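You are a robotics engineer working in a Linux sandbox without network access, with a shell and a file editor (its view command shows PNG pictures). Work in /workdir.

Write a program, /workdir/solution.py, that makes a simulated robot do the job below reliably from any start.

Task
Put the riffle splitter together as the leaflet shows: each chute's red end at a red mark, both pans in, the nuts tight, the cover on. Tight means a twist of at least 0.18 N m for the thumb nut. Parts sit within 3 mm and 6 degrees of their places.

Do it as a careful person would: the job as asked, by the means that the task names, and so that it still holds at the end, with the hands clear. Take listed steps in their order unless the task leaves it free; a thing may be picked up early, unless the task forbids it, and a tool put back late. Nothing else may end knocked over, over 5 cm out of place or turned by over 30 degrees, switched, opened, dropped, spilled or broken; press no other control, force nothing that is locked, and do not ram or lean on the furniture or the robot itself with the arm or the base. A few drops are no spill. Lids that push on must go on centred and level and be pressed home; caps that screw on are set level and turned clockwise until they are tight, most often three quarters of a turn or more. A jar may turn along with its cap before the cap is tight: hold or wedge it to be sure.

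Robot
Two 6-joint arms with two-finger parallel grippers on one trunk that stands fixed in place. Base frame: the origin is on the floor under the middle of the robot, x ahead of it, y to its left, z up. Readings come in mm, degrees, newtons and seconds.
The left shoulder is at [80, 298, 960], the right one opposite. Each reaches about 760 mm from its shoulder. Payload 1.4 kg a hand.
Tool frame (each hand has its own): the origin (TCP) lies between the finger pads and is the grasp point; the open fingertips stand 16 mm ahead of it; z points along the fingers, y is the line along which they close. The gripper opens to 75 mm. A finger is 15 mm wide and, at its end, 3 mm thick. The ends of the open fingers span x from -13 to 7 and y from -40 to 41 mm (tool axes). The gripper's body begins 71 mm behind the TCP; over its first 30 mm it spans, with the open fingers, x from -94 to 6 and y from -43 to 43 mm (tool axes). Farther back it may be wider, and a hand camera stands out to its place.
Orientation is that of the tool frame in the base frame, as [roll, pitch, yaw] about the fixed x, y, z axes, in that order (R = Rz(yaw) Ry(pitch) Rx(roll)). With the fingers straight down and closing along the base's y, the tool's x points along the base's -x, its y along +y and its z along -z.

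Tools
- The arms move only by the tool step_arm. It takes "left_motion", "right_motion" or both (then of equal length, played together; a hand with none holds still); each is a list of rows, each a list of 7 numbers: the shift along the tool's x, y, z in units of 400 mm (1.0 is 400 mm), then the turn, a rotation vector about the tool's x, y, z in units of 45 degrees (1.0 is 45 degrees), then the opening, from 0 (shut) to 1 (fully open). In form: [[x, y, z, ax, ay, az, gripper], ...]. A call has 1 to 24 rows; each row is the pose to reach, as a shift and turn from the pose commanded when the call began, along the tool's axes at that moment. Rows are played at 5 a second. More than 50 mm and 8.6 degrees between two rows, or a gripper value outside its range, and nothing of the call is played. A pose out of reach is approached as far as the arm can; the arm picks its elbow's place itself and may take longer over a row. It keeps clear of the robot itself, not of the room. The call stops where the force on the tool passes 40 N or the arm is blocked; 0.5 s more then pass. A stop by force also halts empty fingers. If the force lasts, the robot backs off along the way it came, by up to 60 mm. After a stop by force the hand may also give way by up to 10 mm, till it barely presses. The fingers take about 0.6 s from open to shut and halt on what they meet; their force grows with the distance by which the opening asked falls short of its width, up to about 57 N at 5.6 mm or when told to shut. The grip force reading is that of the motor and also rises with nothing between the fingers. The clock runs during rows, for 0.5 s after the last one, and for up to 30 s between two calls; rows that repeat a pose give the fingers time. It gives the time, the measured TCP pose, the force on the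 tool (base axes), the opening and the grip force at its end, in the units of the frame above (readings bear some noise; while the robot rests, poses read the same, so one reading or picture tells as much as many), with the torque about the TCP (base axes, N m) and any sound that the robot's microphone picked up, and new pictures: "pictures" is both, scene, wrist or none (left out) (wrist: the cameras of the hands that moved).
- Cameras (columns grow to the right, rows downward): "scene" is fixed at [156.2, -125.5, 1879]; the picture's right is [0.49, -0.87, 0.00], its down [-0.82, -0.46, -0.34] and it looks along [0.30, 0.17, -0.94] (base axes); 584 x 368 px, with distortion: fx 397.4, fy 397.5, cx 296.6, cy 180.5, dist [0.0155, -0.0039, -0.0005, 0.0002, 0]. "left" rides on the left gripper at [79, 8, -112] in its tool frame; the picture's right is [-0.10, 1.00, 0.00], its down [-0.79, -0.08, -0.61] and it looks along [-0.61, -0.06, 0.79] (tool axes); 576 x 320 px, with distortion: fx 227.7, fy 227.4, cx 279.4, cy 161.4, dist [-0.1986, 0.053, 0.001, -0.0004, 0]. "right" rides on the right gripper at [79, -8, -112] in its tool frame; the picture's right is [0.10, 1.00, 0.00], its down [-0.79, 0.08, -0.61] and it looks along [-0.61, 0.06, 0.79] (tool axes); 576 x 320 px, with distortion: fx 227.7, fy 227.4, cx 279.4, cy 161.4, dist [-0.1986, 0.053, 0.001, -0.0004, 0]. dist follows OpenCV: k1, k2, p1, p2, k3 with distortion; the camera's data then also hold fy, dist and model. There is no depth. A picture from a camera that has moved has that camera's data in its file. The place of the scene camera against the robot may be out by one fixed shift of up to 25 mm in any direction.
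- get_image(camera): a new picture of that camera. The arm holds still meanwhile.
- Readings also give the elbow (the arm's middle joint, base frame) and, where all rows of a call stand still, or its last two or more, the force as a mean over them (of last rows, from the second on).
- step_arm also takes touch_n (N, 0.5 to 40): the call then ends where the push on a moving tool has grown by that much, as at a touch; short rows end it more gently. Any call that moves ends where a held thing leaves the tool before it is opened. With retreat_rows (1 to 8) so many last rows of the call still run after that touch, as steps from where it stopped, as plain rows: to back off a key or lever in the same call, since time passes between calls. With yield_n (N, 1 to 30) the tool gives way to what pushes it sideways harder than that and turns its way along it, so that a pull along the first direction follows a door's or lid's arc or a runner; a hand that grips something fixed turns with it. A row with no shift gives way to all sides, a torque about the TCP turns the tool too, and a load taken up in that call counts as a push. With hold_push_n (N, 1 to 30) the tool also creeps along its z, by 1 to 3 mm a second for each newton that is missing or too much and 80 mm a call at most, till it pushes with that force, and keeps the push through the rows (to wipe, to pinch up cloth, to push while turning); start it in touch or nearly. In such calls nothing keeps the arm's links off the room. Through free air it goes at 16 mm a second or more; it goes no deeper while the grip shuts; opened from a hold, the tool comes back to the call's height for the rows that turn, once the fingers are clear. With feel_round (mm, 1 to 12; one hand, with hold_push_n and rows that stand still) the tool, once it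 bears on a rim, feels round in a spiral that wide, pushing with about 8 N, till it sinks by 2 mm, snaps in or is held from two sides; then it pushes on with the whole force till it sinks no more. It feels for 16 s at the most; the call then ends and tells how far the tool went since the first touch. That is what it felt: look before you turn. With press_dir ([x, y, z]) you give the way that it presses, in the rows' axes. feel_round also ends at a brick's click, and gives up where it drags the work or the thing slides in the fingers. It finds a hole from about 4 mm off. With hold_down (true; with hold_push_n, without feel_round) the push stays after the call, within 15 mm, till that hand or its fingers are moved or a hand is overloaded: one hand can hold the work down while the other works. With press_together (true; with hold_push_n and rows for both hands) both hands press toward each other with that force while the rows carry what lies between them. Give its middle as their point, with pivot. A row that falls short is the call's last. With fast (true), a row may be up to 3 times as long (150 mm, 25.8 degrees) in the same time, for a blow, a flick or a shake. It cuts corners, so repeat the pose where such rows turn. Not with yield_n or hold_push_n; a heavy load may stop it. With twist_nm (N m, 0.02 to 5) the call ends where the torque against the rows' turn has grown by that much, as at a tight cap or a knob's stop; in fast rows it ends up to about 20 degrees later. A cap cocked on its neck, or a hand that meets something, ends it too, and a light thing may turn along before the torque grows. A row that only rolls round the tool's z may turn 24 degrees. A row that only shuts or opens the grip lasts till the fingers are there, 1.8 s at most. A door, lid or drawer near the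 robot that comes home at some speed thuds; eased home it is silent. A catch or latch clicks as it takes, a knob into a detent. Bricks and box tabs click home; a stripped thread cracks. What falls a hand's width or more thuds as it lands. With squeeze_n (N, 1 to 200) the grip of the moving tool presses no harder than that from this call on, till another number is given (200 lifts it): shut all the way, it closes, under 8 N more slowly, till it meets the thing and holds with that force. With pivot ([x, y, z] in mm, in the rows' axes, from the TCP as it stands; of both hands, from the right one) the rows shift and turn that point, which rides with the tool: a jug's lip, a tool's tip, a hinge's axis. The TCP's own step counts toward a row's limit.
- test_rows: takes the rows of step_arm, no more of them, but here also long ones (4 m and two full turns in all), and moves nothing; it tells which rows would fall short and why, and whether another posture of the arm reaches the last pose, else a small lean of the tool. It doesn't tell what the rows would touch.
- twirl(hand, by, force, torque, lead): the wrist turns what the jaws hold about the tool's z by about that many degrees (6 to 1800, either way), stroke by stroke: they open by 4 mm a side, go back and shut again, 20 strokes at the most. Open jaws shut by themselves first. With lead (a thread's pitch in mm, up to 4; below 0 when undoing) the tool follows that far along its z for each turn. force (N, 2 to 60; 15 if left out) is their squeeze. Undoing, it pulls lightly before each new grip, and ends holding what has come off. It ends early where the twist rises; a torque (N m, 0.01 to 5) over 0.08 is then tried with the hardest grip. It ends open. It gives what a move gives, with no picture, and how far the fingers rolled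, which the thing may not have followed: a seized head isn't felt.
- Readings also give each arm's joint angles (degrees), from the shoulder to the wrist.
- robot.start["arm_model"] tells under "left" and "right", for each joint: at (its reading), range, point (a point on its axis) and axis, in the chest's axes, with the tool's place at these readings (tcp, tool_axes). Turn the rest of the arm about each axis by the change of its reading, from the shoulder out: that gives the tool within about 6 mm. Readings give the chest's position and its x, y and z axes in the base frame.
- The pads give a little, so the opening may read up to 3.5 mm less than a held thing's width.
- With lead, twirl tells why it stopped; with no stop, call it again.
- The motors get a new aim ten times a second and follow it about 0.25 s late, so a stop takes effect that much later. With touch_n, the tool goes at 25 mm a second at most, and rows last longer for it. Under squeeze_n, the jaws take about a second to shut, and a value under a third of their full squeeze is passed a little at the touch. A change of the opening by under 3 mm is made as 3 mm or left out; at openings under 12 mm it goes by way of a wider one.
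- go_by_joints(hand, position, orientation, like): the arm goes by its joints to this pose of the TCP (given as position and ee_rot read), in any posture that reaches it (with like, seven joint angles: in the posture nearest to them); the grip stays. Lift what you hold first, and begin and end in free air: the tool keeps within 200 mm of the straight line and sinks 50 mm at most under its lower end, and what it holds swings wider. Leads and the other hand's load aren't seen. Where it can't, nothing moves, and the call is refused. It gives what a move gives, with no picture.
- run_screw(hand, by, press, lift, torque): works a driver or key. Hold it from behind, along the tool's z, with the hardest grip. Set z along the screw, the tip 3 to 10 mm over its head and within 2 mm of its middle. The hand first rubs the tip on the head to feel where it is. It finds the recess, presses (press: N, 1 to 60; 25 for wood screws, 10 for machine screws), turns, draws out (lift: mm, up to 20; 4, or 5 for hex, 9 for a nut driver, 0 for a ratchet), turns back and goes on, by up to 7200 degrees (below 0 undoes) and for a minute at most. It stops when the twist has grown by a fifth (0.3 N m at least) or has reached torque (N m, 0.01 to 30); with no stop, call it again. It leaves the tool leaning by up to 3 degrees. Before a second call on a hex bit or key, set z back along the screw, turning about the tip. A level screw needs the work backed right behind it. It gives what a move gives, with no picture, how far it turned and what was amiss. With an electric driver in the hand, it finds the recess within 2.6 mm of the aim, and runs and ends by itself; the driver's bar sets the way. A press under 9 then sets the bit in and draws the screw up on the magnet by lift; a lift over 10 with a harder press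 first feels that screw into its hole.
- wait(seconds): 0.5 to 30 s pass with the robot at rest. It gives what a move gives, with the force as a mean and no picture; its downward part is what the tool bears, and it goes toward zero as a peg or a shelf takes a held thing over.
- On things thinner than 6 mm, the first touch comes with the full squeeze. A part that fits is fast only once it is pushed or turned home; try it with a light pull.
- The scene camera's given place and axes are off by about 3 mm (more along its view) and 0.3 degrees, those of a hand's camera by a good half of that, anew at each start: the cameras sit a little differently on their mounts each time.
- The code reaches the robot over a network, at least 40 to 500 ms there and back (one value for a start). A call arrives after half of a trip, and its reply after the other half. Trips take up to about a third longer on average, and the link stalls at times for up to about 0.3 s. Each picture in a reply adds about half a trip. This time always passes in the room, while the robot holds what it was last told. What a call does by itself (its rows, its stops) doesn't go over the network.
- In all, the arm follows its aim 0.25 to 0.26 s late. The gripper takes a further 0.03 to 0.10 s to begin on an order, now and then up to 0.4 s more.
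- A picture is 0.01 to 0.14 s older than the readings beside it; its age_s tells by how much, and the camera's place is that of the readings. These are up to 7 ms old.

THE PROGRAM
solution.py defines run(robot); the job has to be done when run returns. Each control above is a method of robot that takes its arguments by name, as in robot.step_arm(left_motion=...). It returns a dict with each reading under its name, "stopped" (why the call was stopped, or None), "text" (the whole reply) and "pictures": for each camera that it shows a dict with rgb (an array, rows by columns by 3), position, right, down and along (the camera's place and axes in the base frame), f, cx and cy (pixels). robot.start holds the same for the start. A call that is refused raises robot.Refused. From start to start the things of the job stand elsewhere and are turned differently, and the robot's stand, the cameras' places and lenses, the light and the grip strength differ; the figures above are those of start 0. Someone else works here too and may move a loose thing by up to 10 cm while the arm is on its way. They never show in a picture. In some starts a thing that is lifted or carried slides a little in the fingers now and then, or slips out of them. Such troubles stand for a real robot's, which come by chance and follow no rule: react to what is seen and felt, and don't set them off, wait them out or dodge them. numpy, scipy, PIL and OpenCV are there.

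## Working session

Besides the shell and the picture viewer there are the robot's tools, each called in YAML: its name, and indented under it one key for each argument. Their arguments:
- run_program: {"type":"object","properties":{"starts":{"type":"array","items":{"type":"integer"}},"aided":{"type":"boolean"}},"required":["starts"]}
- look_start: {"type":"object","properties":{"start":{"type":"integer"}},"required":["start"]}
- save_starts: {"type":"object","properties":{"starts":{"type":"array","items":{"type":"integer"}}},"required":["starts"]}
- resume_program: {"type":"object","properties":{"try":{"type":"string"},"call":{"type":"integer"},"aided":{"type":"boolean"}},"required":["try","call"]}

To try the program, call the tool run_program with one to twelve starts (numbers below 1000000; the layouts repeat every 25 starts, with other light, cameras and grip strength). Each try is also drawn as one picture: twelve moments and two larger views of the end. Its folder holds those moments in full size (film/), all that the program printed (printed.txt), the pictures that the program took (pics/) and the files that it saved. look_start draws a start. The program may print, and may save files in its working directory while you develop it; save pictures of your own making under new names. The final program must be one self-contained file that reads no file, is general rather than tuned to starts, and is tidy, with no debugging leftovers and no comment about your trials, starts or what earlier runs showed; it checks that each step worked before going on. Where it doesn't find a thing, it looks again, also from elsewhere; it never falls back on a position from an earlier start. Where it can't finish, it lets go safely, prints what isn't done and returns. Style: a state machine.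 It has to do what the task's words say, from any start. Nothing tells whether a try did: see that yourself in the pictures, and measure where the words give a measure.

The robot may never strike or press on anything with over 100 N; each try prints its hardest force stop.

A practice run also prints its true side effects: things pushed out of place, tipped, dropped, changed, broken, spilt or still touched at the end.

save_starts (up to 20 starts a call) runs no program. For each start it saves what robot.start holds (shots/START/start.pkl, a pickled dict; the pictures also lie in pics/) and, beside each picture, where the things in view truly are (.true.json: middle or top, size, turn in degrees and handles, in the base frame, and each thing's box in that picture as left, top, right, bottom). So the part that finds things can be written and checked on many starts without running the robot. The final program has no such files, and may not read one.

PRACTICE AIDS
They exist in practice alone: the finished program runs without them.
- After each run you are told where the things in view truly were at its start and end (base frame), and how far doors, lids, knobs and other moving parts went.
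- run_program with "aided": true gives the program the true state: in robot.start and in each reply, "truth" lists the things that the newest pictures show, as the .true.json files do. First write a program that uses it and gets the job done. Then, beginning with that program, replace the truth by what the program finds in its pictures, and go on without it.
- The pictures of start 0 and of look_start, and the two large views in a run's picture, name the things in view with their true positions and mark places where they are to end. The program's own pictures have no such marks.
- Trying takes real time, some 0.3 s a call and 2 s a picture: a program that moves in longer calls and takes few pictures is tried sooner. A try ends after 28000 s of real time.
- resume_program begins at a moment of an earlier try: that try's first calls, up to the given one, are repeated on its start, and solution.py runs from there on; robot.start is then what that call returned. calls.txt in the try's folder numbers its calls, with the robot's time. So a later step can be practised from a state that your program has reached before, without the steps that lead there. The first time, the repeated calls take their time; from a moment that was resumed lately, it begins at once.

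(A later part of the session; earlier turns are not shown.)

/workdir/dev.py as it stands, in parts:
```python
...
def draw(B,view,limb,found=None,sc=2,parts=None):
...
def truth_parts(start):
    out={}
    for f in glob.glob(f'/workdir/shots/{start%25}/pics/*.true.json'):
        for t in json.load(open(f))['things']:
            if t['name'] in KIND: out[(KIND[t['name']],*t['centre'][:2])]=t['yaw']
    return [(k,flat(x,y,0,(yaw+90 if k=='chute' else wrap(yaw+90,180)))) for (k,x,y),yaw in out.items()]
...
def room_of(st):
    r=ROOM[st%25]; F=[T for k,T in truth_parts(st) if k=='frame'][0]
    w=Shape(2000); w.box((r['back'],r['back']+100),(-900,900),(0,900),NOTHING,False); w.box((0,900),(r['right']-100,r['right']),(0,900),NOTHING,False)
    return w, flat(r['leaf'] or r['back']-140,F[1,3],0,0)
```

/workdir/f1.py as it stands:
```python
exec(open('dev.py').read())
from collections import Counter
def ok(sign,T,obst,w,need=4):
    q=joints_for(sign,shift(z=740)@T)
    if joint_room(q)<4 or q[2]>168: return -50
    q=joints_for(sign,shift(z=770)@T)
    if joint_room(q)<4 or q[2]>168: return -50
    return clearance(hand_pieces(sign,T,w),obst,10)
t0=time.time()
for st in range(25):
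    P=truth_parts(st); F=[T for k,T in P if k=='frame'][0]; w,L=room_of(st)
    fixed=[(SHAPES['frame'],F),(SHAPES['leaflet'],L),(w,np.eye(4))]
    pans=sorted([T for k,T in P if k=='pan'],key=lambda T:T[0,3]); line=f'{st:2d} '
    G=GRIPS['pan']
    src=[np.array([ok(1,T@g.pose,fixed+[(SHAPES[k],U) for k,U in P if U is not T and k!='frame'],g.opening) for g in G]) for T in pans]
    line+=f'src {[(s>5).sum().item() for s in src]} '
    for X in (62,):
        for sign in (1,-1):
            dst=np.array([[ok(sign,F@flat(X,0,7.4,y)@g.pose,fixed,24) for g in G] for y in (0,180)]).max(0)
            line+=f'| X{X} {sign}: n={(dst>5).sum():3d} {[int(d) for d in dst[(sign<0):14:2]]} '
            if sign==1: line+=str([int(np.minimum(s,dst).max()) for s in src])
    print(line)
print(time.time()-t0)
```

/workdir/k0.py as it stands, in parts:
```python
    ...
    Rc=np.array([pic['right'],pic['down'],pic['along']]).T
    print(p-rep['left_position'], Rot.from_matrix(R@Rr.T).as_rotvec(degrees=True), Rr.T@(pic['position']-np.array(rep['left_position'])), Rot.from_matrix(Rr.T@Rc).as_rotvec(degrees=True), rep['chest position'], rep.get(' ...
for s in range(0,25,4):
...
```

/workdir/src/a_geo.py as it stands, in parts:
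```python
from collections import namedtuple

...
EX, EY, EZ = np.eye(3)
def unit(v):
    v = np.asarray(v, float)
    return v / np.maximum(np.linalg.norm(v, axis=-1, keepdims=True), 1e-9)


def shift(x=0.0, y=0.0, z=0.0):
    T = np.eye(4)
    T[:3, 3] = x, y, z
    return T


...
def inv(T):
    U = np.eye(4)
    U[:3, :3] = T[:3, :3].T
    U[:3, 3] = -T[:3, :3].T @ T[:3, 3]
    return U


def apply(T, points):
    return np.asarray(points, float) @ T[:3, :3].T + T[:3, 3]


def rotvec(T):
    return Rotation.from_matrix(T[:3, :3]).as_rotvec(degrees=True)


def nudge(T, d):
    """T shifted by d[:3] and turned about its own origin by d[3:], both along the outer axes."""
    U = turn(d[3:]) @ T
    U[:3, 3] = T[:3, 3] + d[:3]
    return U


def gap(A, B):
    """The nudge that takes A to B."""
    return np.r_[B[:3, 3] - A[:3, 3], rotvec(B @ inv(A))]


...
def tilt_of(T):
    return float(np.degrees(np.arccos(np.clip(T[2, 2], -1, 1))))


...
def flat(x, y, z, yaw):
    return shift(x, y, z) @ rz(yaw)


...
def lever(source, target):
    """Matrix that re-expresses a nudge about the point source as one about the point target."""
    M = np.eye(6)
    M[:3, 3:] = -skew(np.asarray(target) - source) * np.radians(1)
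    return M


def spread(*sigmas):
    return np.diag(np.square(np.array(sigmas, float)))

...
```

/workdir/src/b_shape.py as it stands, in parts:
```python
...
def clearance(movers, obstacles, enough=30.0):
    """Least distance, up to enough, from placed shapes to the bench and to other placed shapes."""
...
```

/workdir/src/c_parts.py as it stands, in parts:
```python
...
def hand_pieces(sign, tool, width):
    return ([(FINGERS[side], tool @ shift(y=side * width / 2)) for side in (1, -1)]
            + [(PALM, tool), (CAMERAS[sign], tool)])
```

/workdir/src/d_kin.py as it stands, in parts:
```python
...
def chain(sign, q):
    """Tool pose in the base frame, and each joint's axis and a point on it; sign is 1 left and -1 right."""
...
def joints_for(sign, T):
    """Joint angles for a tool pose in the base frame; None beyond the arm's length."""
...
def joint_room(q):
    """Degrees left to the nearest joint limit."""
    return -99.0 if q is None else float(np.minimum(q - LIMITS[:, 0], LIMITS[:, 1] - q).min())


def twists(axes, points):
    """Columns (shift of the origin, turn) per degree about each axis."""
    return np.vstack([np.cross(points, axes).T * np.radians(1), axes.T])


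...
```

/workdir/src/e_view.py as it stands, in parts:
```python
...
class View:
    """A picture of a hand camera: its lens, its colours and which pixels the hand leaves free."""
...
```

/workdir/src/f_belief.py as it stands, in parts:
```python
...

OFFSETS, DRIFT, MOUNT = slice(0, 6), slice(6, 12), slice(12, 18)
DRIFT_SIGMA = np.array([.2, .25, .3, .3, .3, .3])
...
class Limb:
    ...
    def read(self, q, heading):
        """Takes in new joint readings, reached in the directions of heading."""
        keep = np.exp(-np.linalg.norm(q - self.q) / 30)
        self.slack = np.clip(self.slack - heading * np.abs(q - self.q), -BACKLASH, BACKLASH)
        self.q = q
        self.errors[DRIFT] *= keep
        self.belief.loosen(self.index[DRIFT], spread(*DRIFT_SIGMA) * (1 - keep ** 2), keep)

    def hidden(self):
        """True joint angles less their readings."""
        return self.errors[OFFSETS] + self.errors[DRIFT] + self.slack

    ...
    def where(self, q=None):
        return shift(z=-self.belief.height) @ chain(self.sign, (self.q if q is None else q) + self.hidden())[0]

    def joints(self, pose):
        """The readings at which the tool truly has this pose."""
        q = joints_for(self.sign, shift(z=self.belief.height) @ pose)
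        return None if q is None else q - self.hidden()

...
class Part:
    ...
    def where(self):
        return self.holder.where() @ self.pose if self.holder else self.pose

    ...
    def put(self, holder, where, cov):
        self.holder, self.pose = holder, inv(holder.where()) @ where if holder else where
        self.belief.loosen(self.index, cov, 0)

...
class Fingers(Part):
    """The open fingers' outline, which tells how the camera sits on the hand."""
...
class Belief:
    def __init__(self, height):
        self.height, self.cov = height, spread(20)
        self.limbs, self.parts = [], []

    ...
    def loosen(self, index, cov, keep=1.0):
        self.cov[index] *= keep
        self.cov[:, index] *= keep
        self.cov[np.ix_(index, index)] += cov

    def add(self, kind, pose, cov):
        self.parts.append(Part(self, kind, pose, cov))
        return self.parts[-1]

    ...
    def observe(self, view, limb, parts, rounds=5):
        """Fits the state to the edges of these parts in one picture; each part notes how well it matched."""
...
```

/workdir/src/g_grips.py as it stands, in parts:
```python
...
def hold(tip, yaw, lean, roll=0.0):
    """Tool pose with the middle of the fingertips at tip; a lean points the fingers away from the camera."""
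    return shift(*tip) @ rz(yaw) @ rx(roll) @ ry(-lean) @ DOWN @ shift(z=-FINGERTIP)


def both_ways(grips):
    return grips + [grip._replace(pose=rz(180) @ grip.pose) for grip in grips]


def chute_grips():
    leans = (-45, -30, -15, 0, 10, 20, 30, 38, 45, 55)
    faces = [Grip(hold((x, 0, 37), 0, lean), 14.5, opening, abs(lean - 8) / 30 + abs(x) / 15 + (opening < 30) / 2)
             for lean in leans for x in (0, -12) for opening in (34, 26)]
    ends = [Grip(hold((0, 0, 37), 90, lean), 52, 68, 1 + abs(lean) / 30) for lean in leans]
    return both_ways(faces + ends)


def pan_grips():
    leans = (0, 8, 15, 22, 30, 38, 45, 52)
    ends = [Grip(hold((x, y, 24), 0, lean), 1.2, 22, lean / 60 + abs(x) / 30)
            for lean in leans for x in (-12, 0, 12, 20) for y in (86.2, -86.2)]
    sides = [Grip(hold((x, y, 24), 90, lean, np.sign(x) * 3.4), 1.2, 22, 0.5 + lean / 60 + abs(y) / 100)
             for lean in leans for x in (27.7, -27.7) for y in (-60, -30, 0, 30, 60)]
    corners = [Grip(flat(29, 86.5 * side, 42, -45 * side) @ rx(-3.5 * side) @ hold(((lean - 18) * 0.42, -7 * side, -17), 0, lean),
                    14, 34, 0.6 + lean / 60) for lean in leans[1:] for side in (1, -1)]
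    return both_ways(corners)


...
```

```bash
cd /workdir; python3 - <<'E'
s=open('src/g_grips.py').read()
a=s.index("    corners = "); b=s.index("GRIPS = ")
s=s[:a]+"    return both_ways(ends + sides)\n\n\n"+s[b:]
open('src/g_grips.py','w').write(s)
E
cat > f2.py <<'E'
exec(open('f1.py').read().split("t0=")[0])
for st in range(25):
    P=truth_parts(st); F=[T for k,T in P if k=='frame'][0]; w,L=room_of(st)
    fixed=[(SHAPES['frame'],F),(SHAPES['leaflet'],L),(w,np.eye(4))]
    line=f'{st:2d} '
    for off in (45,55,65,75):
        line+=f'off{off} '+str([max(int(ok(1,F@flat(62,off,15.5,0)@hold((x,86.2,24),0,lean),fixed,12)) for x in (0,12,20)) for lean in (8,15,22,30,38)]).replace('-50','.')
    line+=' push '+' '.join(f'{y}/{l}' for y in (-40,-55,-70,-85) for l in (30,38,45,52) if ok(1,F@hold((62,90,30),y,l),fixed,0)>5)
    print(line)
E
python3 f2.py
```

```text
 0 off45 [., 3, 8, 0, -8]off55 [., 3, 10, 1, -1]off65 [., 10, 10, 10, -1]off75 [., 10, 10, 10, -1] push 
 1 off45 [., 10, 8, 0, -8]off55 [10, 10, 10, 1, -1]off65 [10, 10, 10, 10, -1]off75 [10, 10, 10, 10, -1] push 
 2 off45 [., 3, 8, 0, -8]off55 [., 10, 10, 1, -1]off65 [., 10, 10, 10, -1]off75 [., 10, 10, 10, -1] push 
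 3 off45 [., ., ., 0, -8]off55 [., ., ., 1, -1]off65 [., ., 7, 10, -1]off75 [., ., 7, 10, -1] push 
 4 off45 [., ., ., -8, -8]off55 [., ., ., 1, -1]off65 [., ., ., 4, -1]off75 [., ., ., 10, -1] push 
 5 off45 [., ., 8, 0, -8]off55 [., ., 10, 1, -1]off65 [., ., 10, 10, -1]off75 [., ., 10, 10, -1] push 
 6 off45 [., ., 5, 0, -8]off55 [., ., 10, 1, -1]off65 [., ., 10, 10, -1]off75 [., ., 10, 10, -1] push 
 7 off45 [., ., -5, 0, -8]off55 [., ., 1, 1, -1]off65 [., ., 10, 10, -1]off75 [., ., 10, 10, -1] push 
 8 off45 [., ., 8, 0, -8]off55 [., 3, 10, 1, -1]off65 [., 10, 10, 10, -1]off75 [., 10, 10, 10, -1] push 
 9 off45 [., ., 5, 0, -8]off55 [., ., 10, 1, -1]off65 [., 10, 10, 10, -1]off75 [., 10, 10, 10, -1] push 
10 off45 [., 3, 8, 0, -8]off55 [., 3, 10, 1, -1]off65 [., 10, 10, 10, -1]off75 [., 10, 10, 10, -1] push 
11 off45 [., 3, 8, 0, -8]off55 [., 10, 10, 1, -1]off65 [., 10, 10, 10, -1]off75 [., 10, 10, 10, -1] push 
12 off45 [., 10, 8, 0, -8]off55 [., 10, 10, 1, -1]off65 [., 10, 10, 10, -1]off75 [10, 10, 10, 10, -1] push 
13 off45 [., ., 5, 0, -8]off55 [., ., 5, 1, -1]off65 [., ., 10, 10, -1]off75 [., ., 10, 10, -1] push 
14 off45 [., 3, 8, 0, -8]off55 [., 3, 10, 1, -1]off65 [., 10, 10, 10, -1]off75 [., 10, 10, 10, -1] push 
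15 off45 [., 3, 8, 0, -8]off55 [., 3, 10, 1, -1]off65 [., 10, 10, 10, -1]off75 [., 10, 10, 10, -1] push 
16 off45 [., ., 8, 0, -8]off55 [., 3, 10, 1, -1]off65 [., 10, 10, 10, -1]off75 [., 10, 10, 10, -1] push 
17 off45 [., ., 8, 0, -8]off55 [., ., 10, 1, -1]off65 [., ., 10, 10, -1]off75 [., 10, 10, 10, -1] push 
18 off45 [., 10, 8, 0, -8]off55 [., 10, 10, 1, -1]off65 [., 10, 10, 10, -1]off75 [10, 10, 10, 10, -1] push 
19 off45 [10, 10, 8, 0, -8]off55 [10, 10, 10, 1, -1]off65 [10, 10, 10, 10, -1]off75 [10, 10, 10, 10, -1] push 
20 off45 [., 3, 8, 0, -8]off55 [., 3, 10, 1, -1]off65 [., 10, 10, 10, -1]off75 [., 10, 10, 10, -1] push 
21 off45 [., 3, 8, 0, -8]off55 [., 10, 10, 1, -1]off65 [., 10, 10, 10, -1]off75 [., 10, 10, 10, -1] push 
22 off45 [., ., 8, 0, -8]off55 [., 3, 10, 1, -1]off65 [., 10, 10, 10, -1]off75 [., 10, 10, 10, -1] push 
23 off45 [., ., 5, 0, -8]off55 [., ., 10, 1, -1]off65 [., ., 10, 10, -1]off75 [., 10, 10, 10, -1] push 
24 off45 [., ., ., -6, -8]off55 [., ., ., 1, -1]off65 [., ., ., 10, -1]off75 [., ., ., 10, -1] push 
```

```bash
cd /workdir; cat > f2.py <<'E'
exec(open('f1.py').read().split("t0=")[0])
from collections import Counter
F0=np.eye(4); C={}
for y in range(-110,31,10):
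  for l in range(0,55,6):
    for r in range(-60,21,10):
        c=min(clearance(hand_pieces(1,hold((62,92+o,34),y,l,r),0),[(SHAPES['frame'],F0)],15) for o in (0,20,45,70))
        if c>4: C[y,l,r]=c
print(len(C)); cnt=Counter()
for st in range(25):
    P=truth_parts(st); F=[T for k,T in P if k=='frame'][0]; w,L=room_of(st)
    fixed=[(SHAPES['leaflet'],L),(w,np.eye(4))]
    good=[k for k in C if ok(1,F@hold((62,92,34),*k),fixed,0)>6]
    cnt.update(good)
    print(st,len(good),sorted([(int(C[k]),k) for k in good])[::-1][:5])
print([(k,n,int(C[k])) for k,n in cnt.most_common(25)])
E
python3 f2.py
```

```text
548
0 53 [(15, (10, 6, -60)), (15, (10, 0, -50)), (15, (10, 0, -60)), (15, (0, 12, -60)), (15, (-10, 18, -50))]
1 182 [(15, (10, 6, -60)), (15, (10, 0, -50)), (15, (10, 0, -60)), (15, (0, 12, -60)), (15, (0, 6, -50))]
2 155 [(15, (10, 6, -60)), (15, (10, 0, -50)), (15, (10, 0, -60)), (15, (0, 12, -60)), (15, (0, 6, -50))]
3 16 [(14, (20, 0, -60)), (13, (20, 0, -50)), (8, (10, 12, -50)), (8, (10, 12, -60)), (8, (0, 18, -50))]
4 8 [(8, (10, 12, -50)), (8, (10, 12, -60)), (8, (0, 18, -50)), (7, (20, 6, -50)), (7, (20, 6, -60))]
5 39 [(15, (10, 6, -60)), (15, (0, 12, -60)), (15, (-10, 18, -50)), (14, (20, 0, -60)), (14, (0, 12, -50))]
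6 85 [(15, (10, 6, -60)), (15, (10, 0, -50)), (15, (10, 0, -60)), (15, (0, 12, -60)), (15, (0, 6, -50))]
7 65 [(15, (10, 6, -60)), (15, (10, 0, -50)), (15, (10, 0, -60)), (15, (0, 12, -60)), (15, (0, 6, -50))]
8 62 [(15, (10, 6, -60)), (15, (10, 0, -50)), (15, (10, 0, -60)), (15, (0, 12, -60)), (15, (0, 6, -50))]
9 123 [(15, (10, 6, -60)), (15, (10, 0, -50)), (15, (10, 0, -60)), (15, (0, 12, -60)), (15, (0, 6, -50))]
10 128 [(15, (10, 6, -60)), (15, (10, 0, -50)), (15, (10, 0, -60)), (15, (0, 12, -60)), (15, (0, 6, -50))]
11 145 [(15, (10, 6, -60)), (15, (10, 0, -50)), (15, (10, 0, -60)), (15, (0, 12, -60)), (15, (0, 6, -50))]
12 155 [(15, (10, 6, -60)), (15, (10, 0, -50)), (15, (10, 0, -60)), (15, (0, 12, -60)), (15, (0, 6, -50))]
13 48 [(15, (10, 6, -60)), (15, (10, 0, -50)), (15, (10, 0, -60)), (15, (0, 12, -60)), (15, (-10, 18, -50))]
14 11 [(7, (20, 6, -20)), (7, (20, 6, -30)), (7, (20, 6, -50)), (6, (30, 0, -40)), (6, (30, 0, -50))]
15 126 [(15, (10, 6, -60)), (15, (10, 0, -50)), (15, (10, 0, -60)), (15, (0, 12, -60)), (15, (0, 6, -50))]
16 17 [(12, (20, 0, -40)), (11, (10, 6, -30)), (8, (10, 12, -50)), (7, (20, 6, -20)), (7, (20, 6, -30))]
17 47 [(15, (10, 6, -60)), (15, (10, 0, -50)), (15, (0, 12, -60)), (15, (-10, 18, -50)), (14, (20, 0, -60))]
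18 78 [(15, (10, 6, -60)), (15, (10, 0, -50)), (15, (0, 12, -60)), (15, (-10, 18, -50)), (14, (20, 0, -60))]
19 139 [(15, (20, 0, -10)), (15, (10, 6, -60)), (15, (10, 0, -50)), (15, (10, 0, -60)), (15, (0, 12, -60))]
20 86 [(15, (10, 6, -60)), (15, (10, 0, -50)), (15, (10, 0, -60)), (15, (0, 12, -60)), (15, (0, 6, -50))]
21 82 [(15, (10, 6, -60)), (15, (10, 0, -50)), (15, (10, 0, -60)), (15, (0, 12, -60)), (15, (0, 6, -50))]
22 40 [(15, (10, 6, -60)), (14, (20, 0, -60)), (14, (0, 12, -50)), (13, (20, 0, -50)), (12, (20, 0, -30))]
23 73 [(15, (10, 6, -60)), (15, (10, 0, -50)), (15, (10, 0, -60)), (15, (0, 12, -60)), (15, (0, 6, -50))]
24 3 [(7, (20, 6, -50)), (6, (30, 0, -50)), (6, (30, 0, -60))]
[((20, 6, -50), 25, 7), ((30, 0, -60), 25, 6), ((30, 0, -50), 25, 6), ((30, 0, -40), 24, 6), ((10, 12, -50), 23, 8), ((10, 12, -40), 23, 5), ((10, 12, -30), 23, 6), ((20, 6, -60), 23, 7), ((20, 6, -40), 23, 6), ((20, 6, -30), 23, 7), ((-70, 54, -20), 22, 4), ((-10, 24, -40), 22, 5), ((0, 18, -50), 22, 8), ((10, 12, -60), 22, 8), ((10, 12, -20), 22, 6), ((-10, 24, -50), 21, 7), ((20, 0, -60), 21, 14), ((20, 0, -50), 21, 13), ((20, 0, -40), 21, 12), ((30, 0, -30), 21, 6), ((-40, 48, -50), 20, 4), ((-30, 48, -60), 20, 7), ((-20, 24, -40), 20, 10), ((-20, 30, -50), 20, 5), ((-10, 18, -40), 20, 8)]
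```

```bash
cd /workdir; cat > f3.py <<'E'
exec(open('f1.py').read().split("t0=")[0])
from scipy.optimize import linear_sum_assignment
G=GRIPS['chute']; ends=np.array([g.width>20 for g in G])
slots=[flat(0,18.03*(4.5-i),62,180*(i%2)) for i in range(10)]
loc=np.array([[clearance(hand_pieces(1,shift(z=15)@S@g.pose,g.width+6),[(SHAPES['frame'],np.eye(4))]+[(SHAPES['chute'],U) for U in slots if U is not S],6) for g in G] for S in slots])
print((loc>1).sum(1))
def reach(sign,T): return all(joint_room(joints_for(sign,shift(z=740+h)@T))>4 for h in (15,45))
for st in range(25):
    P=truth_parts(st); F=[T for k,T in P if k=='frame'][0]; w,L=room_of(st)
    fixed=[(SHAPES['frame'],F),(SHAPES['leaflet'],L),(w,np.eye(4))]
    D_={s:np.array([[loc[i,j]>1 and reach(s,F@S@g.pose) for j,g in enumerate(G)] for i,S in enumerate(slots)]) for s in (1,-1)}
    ch=[T for k,T in P if k=='chute']
    src=np.array([[ok(1,T@g.pose,fixed+[(SHAPES[k],U) for k,U in P if U is not T and k=='chute'],g.opening)>4 for g in G] for T in ch])
    M=(src[:,None]&D_[1][None]).any(-1); Mf=(src[:,None]&D_[1][None]&~ends).any(-1)
    def n(M): i,j=linear_sum_assignment(-M.astype(int)); return M[i,j].sum()
    print(st,F[:2,3],'L faces',''.join('x' if (d&~ends).any() else '.' for d in D_[1]),'ends',''.join('x' if (d&ends).any() else '.' for d in D_[1]),'R faces',''.join('x' if (d&~ends).any() else '.' for d in D_[-1]),'src',src.sum(1),'direct',n(M),n(Mf))
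E
python3 f3.py
```

```text
[10 25 25 24 24 24 24 25 25 10]
0 [513.  34.] L faces .......... ends xxxxxxxxxx R faces .......... src [55 43 42 42 43 28 24 32 39 40] direct 9 0
1 [500. -49.] L faces .......... ends xxxxxxxxxx R faces .......... src [33 44 44 40 47 10 14 38 39 65] direct 9 0
2 [494. -76.] L faces .......... ends xxxxxxxxx. R faces .......... src [35 39 35 48 46 31 36 43 46 71] direct 9 0
3 [503. -72.] L faces .......... ends .xxxxx.... R faces .......... src [40 42 41 41 48 33 30 39 40 51] direct 5 0
4 [561. -16.] L faces .......... ends .xxxx..... R faces .......... src [32 46 41 68 64 19 25 34 40 28] direct 3 0
5 [524.  16.] L faces .......... ends xxxxxxxxxx R faces .......... src [45 63 52 42 41  9 56 53 37 28] direct 9 0
6 [502. -76.] L faces .......... ends .xxxxx.x.. R faces .......... src [28 38 45 40 44  7 35 37 42 31] direct 6 0
7 [504. -85.] L faces .......... ends .xxxxx.... R faces .......... src [18 64 42 28 46  7 37 39 36 46] direct 5 0
8 [508. -20.] L faces .......... ends xxxxxxxxxx R faces .......... src [41 42 59 44 42 21 28 31 44 35] direct 10 0
9 [ 498. -104.] L faces .......... ends .xxxxx.... R faces .......... src [45 43 33 47 44 21 34 34 31 37] direct 5 0
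10 [489. -77.] L faces .......... ends xxxxxxxxx. R faces .......... src [35 35 40 52 45  2 32 37 26 26] direct 9 0
11 [499. -72.] L faces .......... ends xxxxxxxxx. R faces .......... src [40 38 42 46 54 31 14 25 42 44] direct 9 0
12 [499. -46.] L faces .......... ends xxxxxxxxxx R faces .......... src [32 40 49 43 40 14 24 35 51 36] direct 10 0
13 [533.  -6.] L faces .......... ends .xxxxx.x.. R faces .......... src [57 42 42 47 50 11 25 36 38 64] direct 6 0
14 [505.  12.] L faces .......... ends xxxxxxxxxx R faces .......... src [41 42 42 41 39 39 14 38 34 42] direct 9 0
15 [484. -81.] L faces .......... ends xxxxxxxxx. R faces ........x. src [26 43 38 45 66  9  8 12 56 28] direct 8 0
16 [517.  39.] L faces .......... ends xxxxxxxxxx R faces .......... src [32 48 42 40 68 37 41 45 40 28] direct 10 0
17 [488. -43.] L faces .......... ends xxxxxxxxxx R faces .......... src [40 41 36 30 47 18 36 31 26 60] direct 9 0
18 [477. -39.] L faces .......... ends xxxxxxxxxx R faces .......... src [39 42 36 32 38 10 36 41 43 41] direct 10 0
19 [478.  26.] L faces .......... ends xxxxxxxxxx R faces .......... src [34 34 25 40 24  3 42 28 39 56] direct 10 0
20 [485. -56.] L faces .......... ends xxxxxxxxxx R faces .......... src [37 43 32 42 49 18 29 26 43 44] direct 7 0
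21 [527.  38.] L faces .......... ends xxxxxxxxxx R faces .......... src [63 29 34 53 70 28  7 24 38 24] direct 9 0
22 [526.  27.] L faces .......... ends xxxxxxxxxx R faces .......... src [61 31 28 44 45 28 48 29 31 43] direct 10 0
23 [505. -81.] L faces .......... ends .xxxxx.x.. R faces .......... src [35 43 46 42 64 22  7 39 41 68] direct 6 0
24 [532. -14.] L faces .......... ends .......... R faces .......... src [33 37 68 43 39  4 31 35 28 43] direct 0 0
```

```bash
cd /workdir; python3 - <<'E'
s=open('src/g_grips.py').read()
s=s.replace("hold((x, 0, 37), 0, lean)","hold((x, 0, 36 + abs(lean) / 8), 0, lean)").replace("hold((0, 0, 37), 90, lean)","hold((0, 0, 36 + abs(lean) / 8), 90, lean)")
open('src/g_grips.py','w').write(s)
s=open('f3.py').read()
s=s.replace("shift(z=15)@S","shift(z=17.5)@S").replace("(15,45)","(17,40)").replace("'src',src.sum(1),","'R ends',''.join('x' if (d&ends).any() else '.' for d in D_[-1]),")
open('f3.py','w').write(s)
E
python3 f3.py
```

```text
[98 98 97 96 96 96 96 97 98 98]
0 [513.  34.] L faces xxxxxxxxxx ends xxxxxxxxxx R faces xxxxxxxxxx R ends .xxxxxxxxx direct 10 10
1 [500. -49.] L faces xxxxxxxxx. ends xxxxxxxxxx R faces xxxxxxxxxx R ends xxxxxxxxxx direct 10 9
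2 [494. -76.] L faces xxxxxxxx.. ends xxxxxxxxx. R faces xxxxxxxxxx R ends xxxxxxxxxx direct 9 8
3 [503. -72.] L faces xxxxxxxxxx ends xxxxxx.... R faces xxxxxxxxxx R ends xxxxxxxxxx direct 10 9
4 [561. -16.] L faces xxxxxxxxxx ends xxxxx..... R faces xxxxxxxxxx R ends ....xxxxxx direct 10 10
5 [524.  16.] L faces xxxxxxxxxx ends xxxxxxxxxx R faces xxxxxxxxxx R ends .xx.xxxxxx direct 10 10
6 [502. -76.] L faces xxxxxxxxxx ends xxxxxx.x.. R faces xxxxxxxxxx R ends xxxxxxxxxx direct 10 9
7 [504. -85.] L faces xxxxxxxxx. ends xxxxxx.... R faces xxxxxxxxxx R ends xxxxxxxxxx direct 9 9
8 [508. -20.] L faces xxxxxxxxxx ends xxxxxxxxxx R faces xxxxxxxxxx R ends xxxxxxxxxx direct 10 9
9 [ 498. -104.] L faces xxxxxxx... ends xxxxxx.... R faces xxxxxxxxxx R ends xxxxxxxxxx direct 7 7
10 [489. -77.] L faces xxxxxxxxx. ends xxxxxxxxx. R faces xxxxxxxxxx R ends xxxxxxxxxx direct 9 6
11 [499. -72.] L faces xxxxxxxx.. ends xxxxxxxxx. R faces xxxxxxxxxx R ends xxxxxxxxxx direct 9 7
12 [499. -46.] L faces xxxxxxxxxx ends xxxxxxxxxx R faces xxxxxxxxxx R ends xxxxxxxxxx direct 10 8
13 [533.  -6.] L faces xxxxxxxxxx ends xxxxxx.x.. R faces xxxxxxxxxx R ends ..xxxxxxxx direct 10 10
14 [505.  12.] L faces xxxxxxxxxx ends xxxxxxxxxx R faces xxxxxxxxxx R ends xxxxxxxxxx direct 10 10
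15 [484. -81.] L faces xxxxxxxxx. ends xxxxxxxxx. R faces xxxxxxxxxx R ends xxxxxxxxxx direct 9 9
16 [517.  39.] L faces xxxxxxxxxx ends xxxxxxxxxx R faces xxxxxxxxxx R ends ..x.xxxxxx direct 10 9
17 [488. -43.] L faces xxxxxxxxxx ends xxxxxxxxxx R faces xxxxxxxxxx R ends xxxxxxxxxx direct 10 10
18 [477. -39.] L faces xxxxxxxxxx ends xxxxxxxxxx R faces xxxxxxxxxx R ends xxxxxxxxxx direct 10 10
19 [478.  26.] L faces xxxxxxxxxx ends xxxxxxxxxx R faces xxxxxxxxxx R ends xxxxxxxxxx direct 10 9
20 [485. -56.] L faces xxxxxxxxxx ends xxxxxxxxxx R faces xxxxxxxxxx R ends xxxxxxxxxx direct 10 9
21 [527.  38.] L faces xxxxxxxxxx ends xxxxxxxxxx R faces xxxxxxxxxx R ends ....xxxxxx direct 10 9
22 [526.  27.] L faces xxxxxxxxxx ends xxxxxxxxxx R faces xxxxxxxxxx R ends ....xxxxxx direct 10 10
23 [505. -81.] L faces xxxxxxxxx. ends xxxxxx.x.. R faces xxxxxxxxxx R ends xxxxxxxxxx direct 9 9
24 [532. -14.] L faces xxxxxxxxxx ends .......... R faces xxxxxxxxxx R ends xxxxxxxxxx direct 7 7
```

```bash
cd /workdir; cat > src/h_arm.py <<'E'
# ---------------------------------------------------------------- moving an arm
# Friction keeps each joint behind its command by about PLAY, so commands lead the wanted angles by that much.

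PLAY = np.array([.3, 1.2, .78, .6, .62, .56])
PLAY_PER_MM = np.array([0, .0035, .002, .002, 0, 0])        # it grows as the arm stretches
ROUGH = np.array([.1, .22, .32, .28, .13, .14])             # and varies by this much from move to move
JOINT_SETS = [np.array(chosen, bool) for chosen in product((0, 1), repeat=6)][1:]
DETOURS = ((0, 0), (40, 0), (70, 40), (110, 0), (130, 70), (20, 70), (190, 130))     # (up, back)
FULL_WIDTH = 75.0


class Trouble(Exception):
    """A step did not work out; the scene has to be looked at again."""


def read_pose(reply, side):
    T = shift(*reply[side + '_position'])
    T[:3, :3] = Rotation.from_euler('xyz', reply[side + '_ee_rot'], degrees=True).as_matrix()
    return T


def camera_pose(picture):
    T = shift(*picture['position'])
    T[:3, :3] = Rotation.from_matrix(np.array([picture['right'], picture['down'], picture['along']]).T).as_matrix()
    return T


def blend(A, B, share):
    return nudge(A, gap(A, B) * share)


def eased(count):
    """Shares of a way that starts briskly and ends slowly."""
    t = np.arange(1, count + 1) / count
    return t * (1 + t - t * t) if count > 2 else t


class Friction:
    """Learns by how much each joint trails its command: a sag, and a play against the way it last moved."""

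    def __init__(self, sign):
        self.sign, self.mean, self.cov = sign, np.zeros((6, 2)), np.eye(2) * ROUGH[:, None, None] ** 2

    def lag(self, q, heading):
        points = chain(self.sign, q)[2]
        stretch = np.linalg.norm((points[5] - points[0])[:2]) - 373
        return self.mean[:, 0] + heading * (PLAY + PLAY_PER_MM * max(stretch, -100) + self.mean[:, 1])

    def doubt(self, sag, play=0.0):
        self.cov += spread(sag, play) * ROUGH[:, None, None] ** 2

    def learn(self, q, moved, heading, command):
        far = 0.3 + min(np.linalg.norm(moved) / 60, 0.6)
        self.doubt(far, far)
        miss = command - q - self.lag(q, heading)
        h = np.c_[np.ones(6), heading]
        pull = np.einsum('jab,jb->ja', self.cov, h)
        noise = (ROUGH * (0.25 + np.minimum(np.abs(moved) / 6, 1))) ** 2
        gain = pull * (((moved * heading > 0.03) | (miss * heading > 0)) / (np.sum(pull * h, 1) + noise))[:, None]
        self.mean += gain * miss[:, None]
        self.mean[:, 1] = np.clip(self.mean[:, 1], -0.5 * PLAY, PLAY)
        self.cov -= gain[:, :, None] * pull[:, None, :]


class Arm(Limb):
    def __init__(self, robot, belief, side):
        self.robot, self.side = robot, side
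        mount = inv(read_pose(robot.start, side)) @ camera_pose(robot.start['pictures'][side])
        super().__init__(belief, 1 if side == 'left' else -1, mount)
        self.heading, self.friction = np.zeros(6), Friction(self.sign)
        self.take(robot.start)
        self.command, self.opening = self.q.copy(), self.width

    # -- talking to the robot

    def take(self, reply):
        q = joints_for(self.sign, read_pose(reply, self.side))
        listed = np.array(reply[self.side + '_joint angles'], float)[[0, 1, 3, 4, 5, 6]]
        self.read(listed if q is None or np.abs(q - listed).max() > 1 else q, self.heading)
        self.width, self.reply = reply[self.side + '_width'], reply
        self.picture = (reply.get('pictures') or {}).get(self.side)

    def view(self):
        picture = self.picture or self.robot.get_image(camera=self.side)['pictures'][self.side]
        self.picture = None
        return View(picture, self.mount(), self.width)

    def send(self, commands, openings=None, look=False, **options):
        """Plays joint commands, one a row; returns False if the arm was stopped on the way."""
        openings = np.broadcast_to(self.opening if openings is None else openings, len(commands))
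        rows, last = [], self.command
        for command, opening in zip(np.clip(commands, LIMITS[:, 0] + .3, LIMITS[:, 1] - .3), openings):
            step = gap(chain(self.sign, last)[0], chain(self.sign, command)[0])
            count = int(max(np.linalg.norm(step[:3]) / 44, np.linalg.norm(step[3:]) / 7.6)) + 1
            rows += [(q, opening) for q in np.linspace(last, command, count + 1)[1:]]
            last = command
        while rows:
            batch, rows = rows[:24], rows[24:]
            back, motion = inv(chain(self.sign, self.command)[0]), []
            for q, opening in batch:
                T = back @ chain(self.sign, q)[0]
                motion.append(np.r_[T[:3, 3] / 400, rotvec(T) / 45, np.clip(opening / FULL_WIDTH, 0, 1)].tolist())
            if look and not rows:
                options['pictures'] = 'wrist'
            reply = self.robot.step_arm(**{self.side + '_motion': motion}, **options)
            self.command, self.opening = batch[-1][0], float(batch[-1][1])
            self.take(reply)
            if reply['stopped'] or any('out of reach' in key for key in reply):
                self.command = self.q + self.friction.lag(self.q, 0)
                self.friction.doubt(4)
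                return False
        return True

    def follow(self, path, free=True, **options):
        """Leads the joints through the readings of path; free says that nothing is touched at its end."""
        at, command, commands, first = self.q, self.command, [], np.zeros(6)
        for q in path:
            moving = np.abs(q - at) > 0.03
            self.heading = np.where(moving, np.sign(q - at), self.heading)
            first = np.where((first == 0) & moving, self.heading, first) if len(commands) < 3 else first
            command, at = np.where(moving, q + self.friction.lag(q, self.heading), command), np.where(moving, q, at)
            commands.append(command)
        before, taut = self.q, self.q + self.friction.lag(self.q, 0.8 * first)
        taut = np.where(first * (taut - self.command) > 0, taut, self.command)
        arrived = self.send([taut] + commands + commands[-1:], **options)
        if arrived and free:
            self.friction.learn(self.q, self.q - before, self.heading, self.command)
        return arrived

    def fingers(self, opening, **options):
        self.send([self.command], opening, **options)

    # -- what the hand may meet

    def load(self):
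        return next((part for part in self.belief.parts if part.holder is self), None)

    def pieces(self, pose, width):
        load = self.load()
        return hand_pieces(self.sign, pose, width) + ([(load.shape, pose @ load.pose)] if load else [])

    def obstacles(self, *without):
        others = [piece for arm in self.belief.limbs if arm is not self for piece in arm.pieces(arm.where(), arm.width)]
        return others + self.belief.walls + [(part.shape, part.where()) for part in self.belief.parts
                                             if part not in without and not isinstance(part.holder, Limb)]

    def reaches(self, pose, room=4.0):
        return joint_room(self.joints(pose)) > room

    # -- long ways

    def leg(self, a, b, pace):
        """Readings from a to b, about pace mm apart."""
        way = gap(self.where(a), self.where(b))
        count = int(max(np.linalg.norm(way[:3]), 5 * np.linalg.norm(way[3:]), 4 * np.abs(b - a).max()) / pace) + 1
        return [a + (b - a) * share for share in eased(count)]

    def route(self, goal, width):
        """Readings along a way to goal that keeps clear of everything."""
        obstacles, width = self.obstacles(), max(width, self.width)

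        def clear(a, b, margin):
            return all(clearance(self.pieces(self.where(q), width), obstacles, margin) >= margin for q in self.leg(a, b, 14))

        ends = []
        for q in (self.q, goal):
            pose = self.where(q)
            margin = clearance(self.pieces(pose, width), obstacles, 14) - 3
            home = unit([*(np.array([60, 300 * self.sign]) - pose[:2, 3]), 0])
            vias = [self.joints(shift(*(home * back + up * EZ)) @ pose) for up, back in DETOURS]
            ends.append([(rank, q, via, margin) for rank, via in enumerate(vias) if joint_room(via) > 2])
        for wanted in (22, 12):
            for a, b in sorted(product(*ends), key=lambda pair: pair[0][0] + pair[1][0]):
                if (all(clearance(self.pieces(self.where(end[2]), width), obstacles, wanted) >= wanted for end in (a, b))
                        and clear(a[2], b[2], wanted) and clear(*a[1:]) and clear(*b[1:])):
                    stops = [self.q] + [a[2]] * (a[0] > 0) + [b[2]] * (b[0] > 0) + [goal]
                    return [q for start, end in zip(stops, stops[1:]) for q in self.leg(start, end, 27)]
        raise Trouble('no free way for the %s arm' % self.side)

    def travel(self, pose, opening=None, look=False):
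        if not self.reaches(pose, 1):
            raise Trouble("out of the %s arm's reach" % self.side)
        path = self.route(self.joints(pose), opening or 0)
        if not self.follow(path, openings=opening, look=look):
            raise Trouble('the %s arm was stopped' % self.side)

    # -- short ways

    def glide(self, goal, pace=6, **options):
        """Goes straight to goal, about pace mm a row, or as far as the arm reaches."""
        here = self.where()
        way = gap(here, goal)
        count = int(max(np.linalg.norm(way[:3]), np.linalg.norm(way[3:]) * 4) / pace) + 1
        path = list(takewhile(lambda q: joint_room(q) > 0, (self.joints(blend(here, goal, s)) for s in eased(count))))
        return bool(path) and self.follow(path, **options)

    def miss(self, offset, goal):
        """The way from a pose that rides on the tool to goal, along the goal's axes."""
        return gap(inv(goal) @ self.where() @ offset, np.eye(4))

    def steer(self, offset, goal, tolerance, **options):
        """One short step to goal, made with those joints that promise to end nearest to it."""
        _, axes, points = chain(self.sign, self.q + self.hidden())
        local = inv(goal) @ shift(z=-self.belief.height)
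        origin = (inv(goal) @ self.where() @ offset)[:3, 3]
        rates = twists(axes @ local[:3, :3].T, apply(local, points) - origin) / np.array(tolerance)[:, None]
        wanted, best = self.miss(offset, goal) / tolerance, (np.inf, None)
        for chosen in JOINT_SETS:
            step, part = np.zeros(6), rates[:, chosen]
            step[chosen] = np.linalg.solve(part.T @ part + 0.02 * np.eye(chosen.sum()), part.T @ wanted)
            scatter = ROUGH * np.where(step * self.heading > 0, 0.3, 0.7) * chosen
            cost = np.sum((wanted - rates @ step) ** 2) + np.sum((rates * scatter) ** 2)
            if cost < best[0] and joint_room(self.q + step) > 0:
                best = cost, step
        return best[1] is not None and self.follow(self.leg(self.q, self.q + best[1], 2.5), **options)

    def settle(self, offset, goal, tolerance, tries=5):
        for _ in range(tries):
            if np.abs(self.miss(offset, goal) / tolerance).max() < 1:
                return True
            self.steer(offset, goal, tolerance)
        return False


E
sed -i 's/^from collections import namedtuple/from collections import namedtuple\nfrom itertools import product, takewhile/' src/a_geo.py
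sed -i 's/        self.limbs, self.parts = \[\], \[\]/        self.limbs, self.parts, self.walls = [], [], []/' src/f_belief.py
cat > devlog.py <<'E'
# dev-only: a robot wrapper that logs, and overlays of every observation
class Logged:
    def __init__(self, robot):
        self.r=robot; self.start=robot.start; self.Refused=robot.Refused; self.n=0; self.t=0; self.clock=robot.start['clock']; self.last=robot.start
    def __getattr__(self, name):
        f=getattr(self.r,name)
        def call(**k):
            t=time.time(); rep=f(**k); self.t+=time.time()-t; self.n+=1; self.clock=rep.get('clock',self.clock); self.last=rep
            if rep.get('stopped'): note('STOPPED',rep['stopped'])
            for key in rep:
                if 'out of reach' in key or 'sound' in key or 'heard' in key or 'microphone' in key: note('KEY',key,rep[key])
            return rep
        return call
LOG=open('log.txt','w'); ROB=[None]; SHOT=[0]; T0=time.time()
def note(*a):
    print(f'[{ROB[0].n} {ROB[0].clock:.0f}s {time.time()-T0:.0f}r]' if ROB[0] else '',*[np.round(x,2) if isinstance(x,(np.ndarray,float)) else x for x in a],file=LOG,flush=True)
def snap(B,view,limb,found,tag=''):
    os.makedirs('obs',exist_ok=True); SHOT[0]+=1
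    im=draw(B,view,limb,found)[::-1,::-1,::-1].copy(); cv2.putText(im,f'{SHOT[0]} {tag}',(5,25),0,.8,(0,255,255),2)
    cv2.imwrite(f'obs/{SHOT[0]:03d}.jpg',im,[1,88])
    note('pic',SHOT[0],tag,' '.join(f'{p.kind}:{p.shown}/{p.match:.2f}' for p,*_ in found))
def truth_now(kind):
    return [(t['centre'],t['yaw'],t['tilt']) for t in ROB[0].last.get('truth',[]) if KIND.get(t['name'])==kind]
E
cat > obs.py <<'E'
import sys,cv2,glob,numpy as np
d=glob.glob(f'/workdir/runs/{sys.argv[1]}*')[0]; idx=list(eval(sys.argv[2])); cols=int(sys.argv[3]) if len(sys.argv)>3 else 2; sc=float(sys.argv[4]) if len(sys.argv)>4 else .65
o=[cv2.imread(f'{d}/obs/{i:03d}.jpg') for i in idx]; o=[i for i in o if i is not None]
if len(sys.argv)>5: x0,x1,y0,y1=eval(sys.argv[5]); o=[i[y0:y1,x0:x1] for i in o]
o=[cv2.resize(i,None,fx=sc,fy=sc,interpolation=cv2.INTER_AREA if sc<1 else cv2.INTER_CUBIC) for i in o]
while len(o)%cols: o.append(np.zeros_like(o[0]))
cv2.imwrite('/workdir/tmp/a.png',np.vstack([np.hstack(o[i:i+cols]) for i in range(0,len(o),cols)]))
E
grep -n "get_image" -r runs/00[1-7]*/calls.txt | head -3; python3 -c "
import json
print(open('/workdir/runs/009_start25/calls.txt').read()[:600])"
```

```text
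runs/007_start0/calls.txt:26:26 57.0 s get_image
runs/007_start0/calls.txt:29:29 61.4 s get_image
1 2.0 s step_arm
2 3.7 s step_arm
3 6.3 s step_arm
4 9.1 s step_arm
5 11.9 s step_arm
6 15.3 s step_arm
7 18.2 s step_arm
8 21.2 s step_arm
9 23.4 s step_arm
10 26.9 s step_arm
11 30.7 s step_arm
12 34.1 s step_arm
13 37.7 s step_arm
14 41.3 s step_arm
15 44.6 s step_arm
16 46.2 s step_arm
17 48.1 s step_arm
18 49.9 s step_arm
19 51.9 s step_arm
20 53.7 s step_arm
21 55.4 s step_arm
22 57.4 s step_arm
23 59.1 s step_arm
24 61.6 s step_arm
25 63.8 s step_arm
26 65.7 s step_arm
27 67.9 s step_arm
28 70.1 s step_arm
29 72.2 s step_arm
30 73.2 s step_arm
31 74.8 s step_arm
32 76.0 s step_arm
33 77
```

```bash
cd /workdir; cat > src/j_hands.py <<'E'
# ---------------------------------------------------------------- taking and setting down

SAME = np.eye(4)
RESTING = spread(.5, .5, .1, .1, .1, .5)


def about(T, cov):
    """Covariance along a part's own axes of a small motion that is given at the pose T on that part."""
    M = block_diag(T[:3, :3], T[:3, :3])
    M = lever(T[:3, 3], np.zeros(3)) @ M
    return M @ cov @ M.T


class Hands:
    def __init__(self, robot):
        self.belief = Belief(BENCH_HEIGHT)
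        self.left, self.right = self.arms = [Arm(robot, self.belief, side) for side in ('left', 'right')]
        self.frame = None

    def look(self, arm, tag=''):
        view = arm.view()
        found = self.belief.observe(view, arm, self.belief.parts)
        snap(self.belief, view, arm, found, tag)  # DEV
        return view

    def pick(self, arm, part, grip):
        arm.travel(shift(z=45) @ part.where() @ grip.pose, grip.opening, look=True)
        self.belief.loosen(part.index, RESTING * 9)
        self.look(arm, 'pick')
        if part.match < 0.4:
            raise Trouble('the %s is not where it was' % part.kind)
        offset = inv(grip.pose)
        tolerance = np.array([2, 2, 1.2, 2, 2, 2])
        arm.steer(offset, shift(z=22) @ part.where(), tolerance)
        arm.settle(offset, shift(z=20) @ part.where(), [2.5, 2.5, 5, 3, 3, 3])
        arm.steer(offset, shift(z=1) @ part.where(), tolerance)
        arm.settle(offset, part.where(), tolerance * 1.2, 3)
        note('pick miss', arm.miss(offset, part.where()))  # DEV
        before = inv(part.where()) @ arm.where()
        arm.fingers(0)
        note('width', arm.width, arm.reply[arm.side + '_gripper_force'])  # DEV
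        if abs(arm.width + 1.2 - grip.width) > 3:
            raise Trouble('the fingers missed the %s' % part.kind)
        off = gap(SAME, inv(grip.pose) @ before) * [1, 0, 1, 0, 1, 0]
        held = grip.pose @ nudge(SAME, off)
        part.put(arm, arm.where() @ inv(held), about(held, spread(1.2, .4, 1.2, 1, 1.5, 1)))
        arm.friction.doubt(2)
        arm.glide(shift(z=45) @ arm.where(), 8)

    def insert(self, arm, part, seat):
        goal = lambda rise: self.frame.where() @ shift(z=rise) @ seat
        arm.travel(goal(68) @ inv(part.pose), look=True)
        self.look(arm, 'hover')
        note('held', gap(SAME, self.grip.pose @ part.pose), truth_now('chute') if 0 else '')  # DEV
        tolerance = np.array([.6, .6, 1.5, 1.2, 1.2, .7])
        arm.steer(part.pose, goal(56), tolerance)
        arm.settle(part.pose, goal(55), [1.8, 1.8, 4, 2, 2, 2])
        arm.steer(part.pose, goal(42), tolerance, look=True)
        m = arm.miss(part.pose, goal(42))  # DEV
        self.look(arm, 'near')
        note('held', gap(SAME, self.grip.pose @ part.pose), 'miss', m, '->', arm.miss(part.pose, goal(42)))  # DEV
        for k in range(5):
            arm.steer(part.pose, goal(34), tolerance)
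            m = arm.miss(part.pose, goal(34))
            note('  steer', m)  # DEV
            if np.abs(m / tolerance).max() < 1:
                break
        arm.steer(part.pose, goal(18), tolerance, free=False, look=True)
        m = arm.miss(part.pose, goal(18))
        self.look(arm, 'in')
        note('  in', m, arm.miss(part.pose, goal(18)), 'held', gap(SAME, self.grip.pose @ part.pose))  # DEV
        if m[2] < -7:
            base = arm.command.copy()
            t = np.arange(1, 23) * np.pi / 3.5
            rows = [base + np.outer(np.minimum(t / 12, 1) * 1.3 + .7, [0, 0, 0, 1, 1, 0])[k] * [0, 0, 0, np.cos(t[k]), np.sin(t[k]), 0] for k in range(len(t))]
            arm.send(rows + [base, base], look=True)
            m = arm.miss(part.pose, goal(18))
            self.look(arm, 'wiggled')
            note('  wiggled', m)  # DEV
        arm.fingers(self.grip.width + 9)
        part.put(self.frame, goal(0), spread(1, 1, 3, 2, 2, 1))
        arm.friction.doubt(2)
        arm.glide(shift(z=40) @ arm.where(), 8, look=True)
        self.look(arm, 'placed')
        note('PLACED', gap(seat, part.pose), part.match)  # DEV


E
sed -i 's/^OFFSETS, DRIFT, MOUNT = /BENCH_HEIGHT = 740.0                  # first guess\nOFFSETS, DRIFT, MOUNT = /' src/f_belief.py
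cat > devinit.py <<'E'
def begin(robot, st, sides=('left',)):
    robot=ROB[0]=Logged(robot); H=Hands(robot); B=H.belief
    w,L=room_of(st); B.walls=[(w,np.eye(4)),(SHAPES['leaflet'],L)]
    P=truth_parts(st); F=[T for k,T in P if k=='frame'][0]
    H.frame=B.add('frame',F,spread(3,3,.05,.05,.05,1))
    for arm in H.arms:
        v=View(robot.start['pictures'][arm.side],arm.mount(),arm.width); f=Fingers(arm,arm.width); snap(B,v,arm,B.observe(v,arm,[f]),'fingers')
    for arm in H.arms: arm.follow(arm.leg(arm.q,arm.joints(hold((250,420*arm.sign,250),0,0)),27),openings=0)
    for arm in H.arms:
        if arm.side not in sides: continue
        for d,yaw,lean in (((-120,90,220),-10,0),((-60,120,200),-40,10),((-130,-20,170),10,12)):
            arm.travel(hold(F[:3,3]+np.array(d)*[1,arm.sign,1],yaw*arm.sign,lean),look=True)
            v=arm.view(); snap(B,v,arm,B.observe(v,arm,[H.frame],8),'cal')
        if arm is not H.arms[-1] and len(sides)>1: arm.travel(hold((250,420*arm.sign,250),0,0))
    for k,T in P:
        if k!='frame': B.add(k,T,spread(4,4,.05,.05,.05,2))
    return H
def which_start():
    return int(os.getcwd().split('start')[-1].split('_')[0])
E
cat > solution.py <<'E'
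exec(open('/workdir/dev.py').read()); exec(open('/workdir/devlog.py').read()); exec(open('/workdir/devinit.py').read())
def run(robot):
    H=begin(robot,which_start()); B=H.belief; arm=H.left
    slots=[flat(0,18.03*(4.5-i),62,180*(i%2)) for i in (0,2,4,6,8,1,3,5,7,9)]
    G=[g for g in GRIPS['chute'] if g.width<20]
    for seat in slots:
        opts=[]
        for g in sorted(G,key=lambda g:g.cost):
            T=H.frame.where()@seat@g.pose
            if not all(arm.reaches(shift(z=h)@T,6) for h in (17,70)): continue
            for p in B.parts:
                if p.kind=='chute' and p.holder is None:
                    U=p.where()@g.pose
                    if arm.reaches(U,6) and arm.reaches(shift(z=45)@U) and clearance(hand_pieces(1,U,g.opening),arm.obstacles(p),8)>6: opts.append((p,g))
            if opts: break
        if not opts: note('no option'); continue
        p,g=opts[0]; H.grip=g; note('=== chute',p.where()[:2,3],'seat',seat[1,3],'lean',tilt_of(g.pose@DOWN),'cost',g.cost)
        try:
            H.pick(arm,p,g); H.insert(arm,p,seat)
        except Trouble as e:
            note('TROUBLE',e); break
    note('robot real',ROB[0].t)
E
```

```text
(no output)
```

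run_program:
  starts: [0]

```text
start 0: the program ran to its end; ended at 107 s after 45 calls; force stops 0; side effects: xr chute7 is still touched; picture: runs/010_start0/film.png
truly, at the start (base frame, mm): splitter frame middle [513.0, 34.0, 805.0], turned -92.0 degrees; chute middle [364.0, 160.0, 765.0], turned 175.0 degrees; chute middle [380.0, 222.0, 765.0], turned 85.0 degrees; chute middle [379.0, 289.0, 765.0], turned 72.0 degrees; chute middle [384.0, 345.0, 765.0], turned -109.0 degrees; chute middle [411.0, 417.0, 765.0], turned 94.0 degrees; chute middle [481.0, 234.0, 765.0], turned -176.0 degrees; chute middle [478.0, 283.0, 765.0], turned 90.0 degrees; chute middle [454.0, 326.0, 765.0], turned -119.0 degrees; chute middle [475.0, 378.0, 765.0], turned -83.0 degrees; chute middle [457.0, 470.0, 765.0], turned 115.0 degrees; catch pan middle [551.0, 309.0, 761.0], turned -91.0 degrees; catch pan middle [698.0, 376.0, 761.0], turned -119.0 degrees; hopper middle [422.0, -292.0, 763.0], turned 91.0 degrees; dust cover middle [564.0, -236.0, 756.0], turned -91.0 degrees; thumb nut middle [672.0, -215.0, 748.0], turned 116.0 degrees
truly, at the end (base frame, mm): splitter frame middle [513.0, 34.0, 805.0], turned -92.0 degrees; chute middle [516.0, 116.0, 827.0], turned -92.0 degrees; chute middle [380.0, 222.0, 765.0], turned 85.0 degrees; chute middle [379.0, 289.0, 765.0], turned 72.0 degrees; chute middle [514.0, 79.0, 827.0], turned -93.0 degrees; chute middle [411.0, 417.0, 765.0], turned 94.0 degrees; chute middle [481.0, 234.0, 765.0], turned -176.0 degrees; chute middle [478.0, 283.0, 765.0], turned 90.0 degrees; chute middle [452.0, 328.0, 805.0], turned -120.0 degrees; chute middle [475.0, 378.0, 765.0], turned -83.0 degrees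; chute middle [457.0, 470.0, 765.0], turned 115.0 degrees; catch pan middle [551.0, 309.0, 761.0], turned -91.0 degrees; catch pan middle [698.0, 376.0, 761.0], turned -119.0 degrees; hopper middle [422.0, -292.0, 763.0], turned 91.0 degrees; dust cover middle [564.0, -236.0, 756.0], turned -91.0 degrees; thumb nut middle [672.0, -215.0, 748.0], turned 116.0 degrees
```

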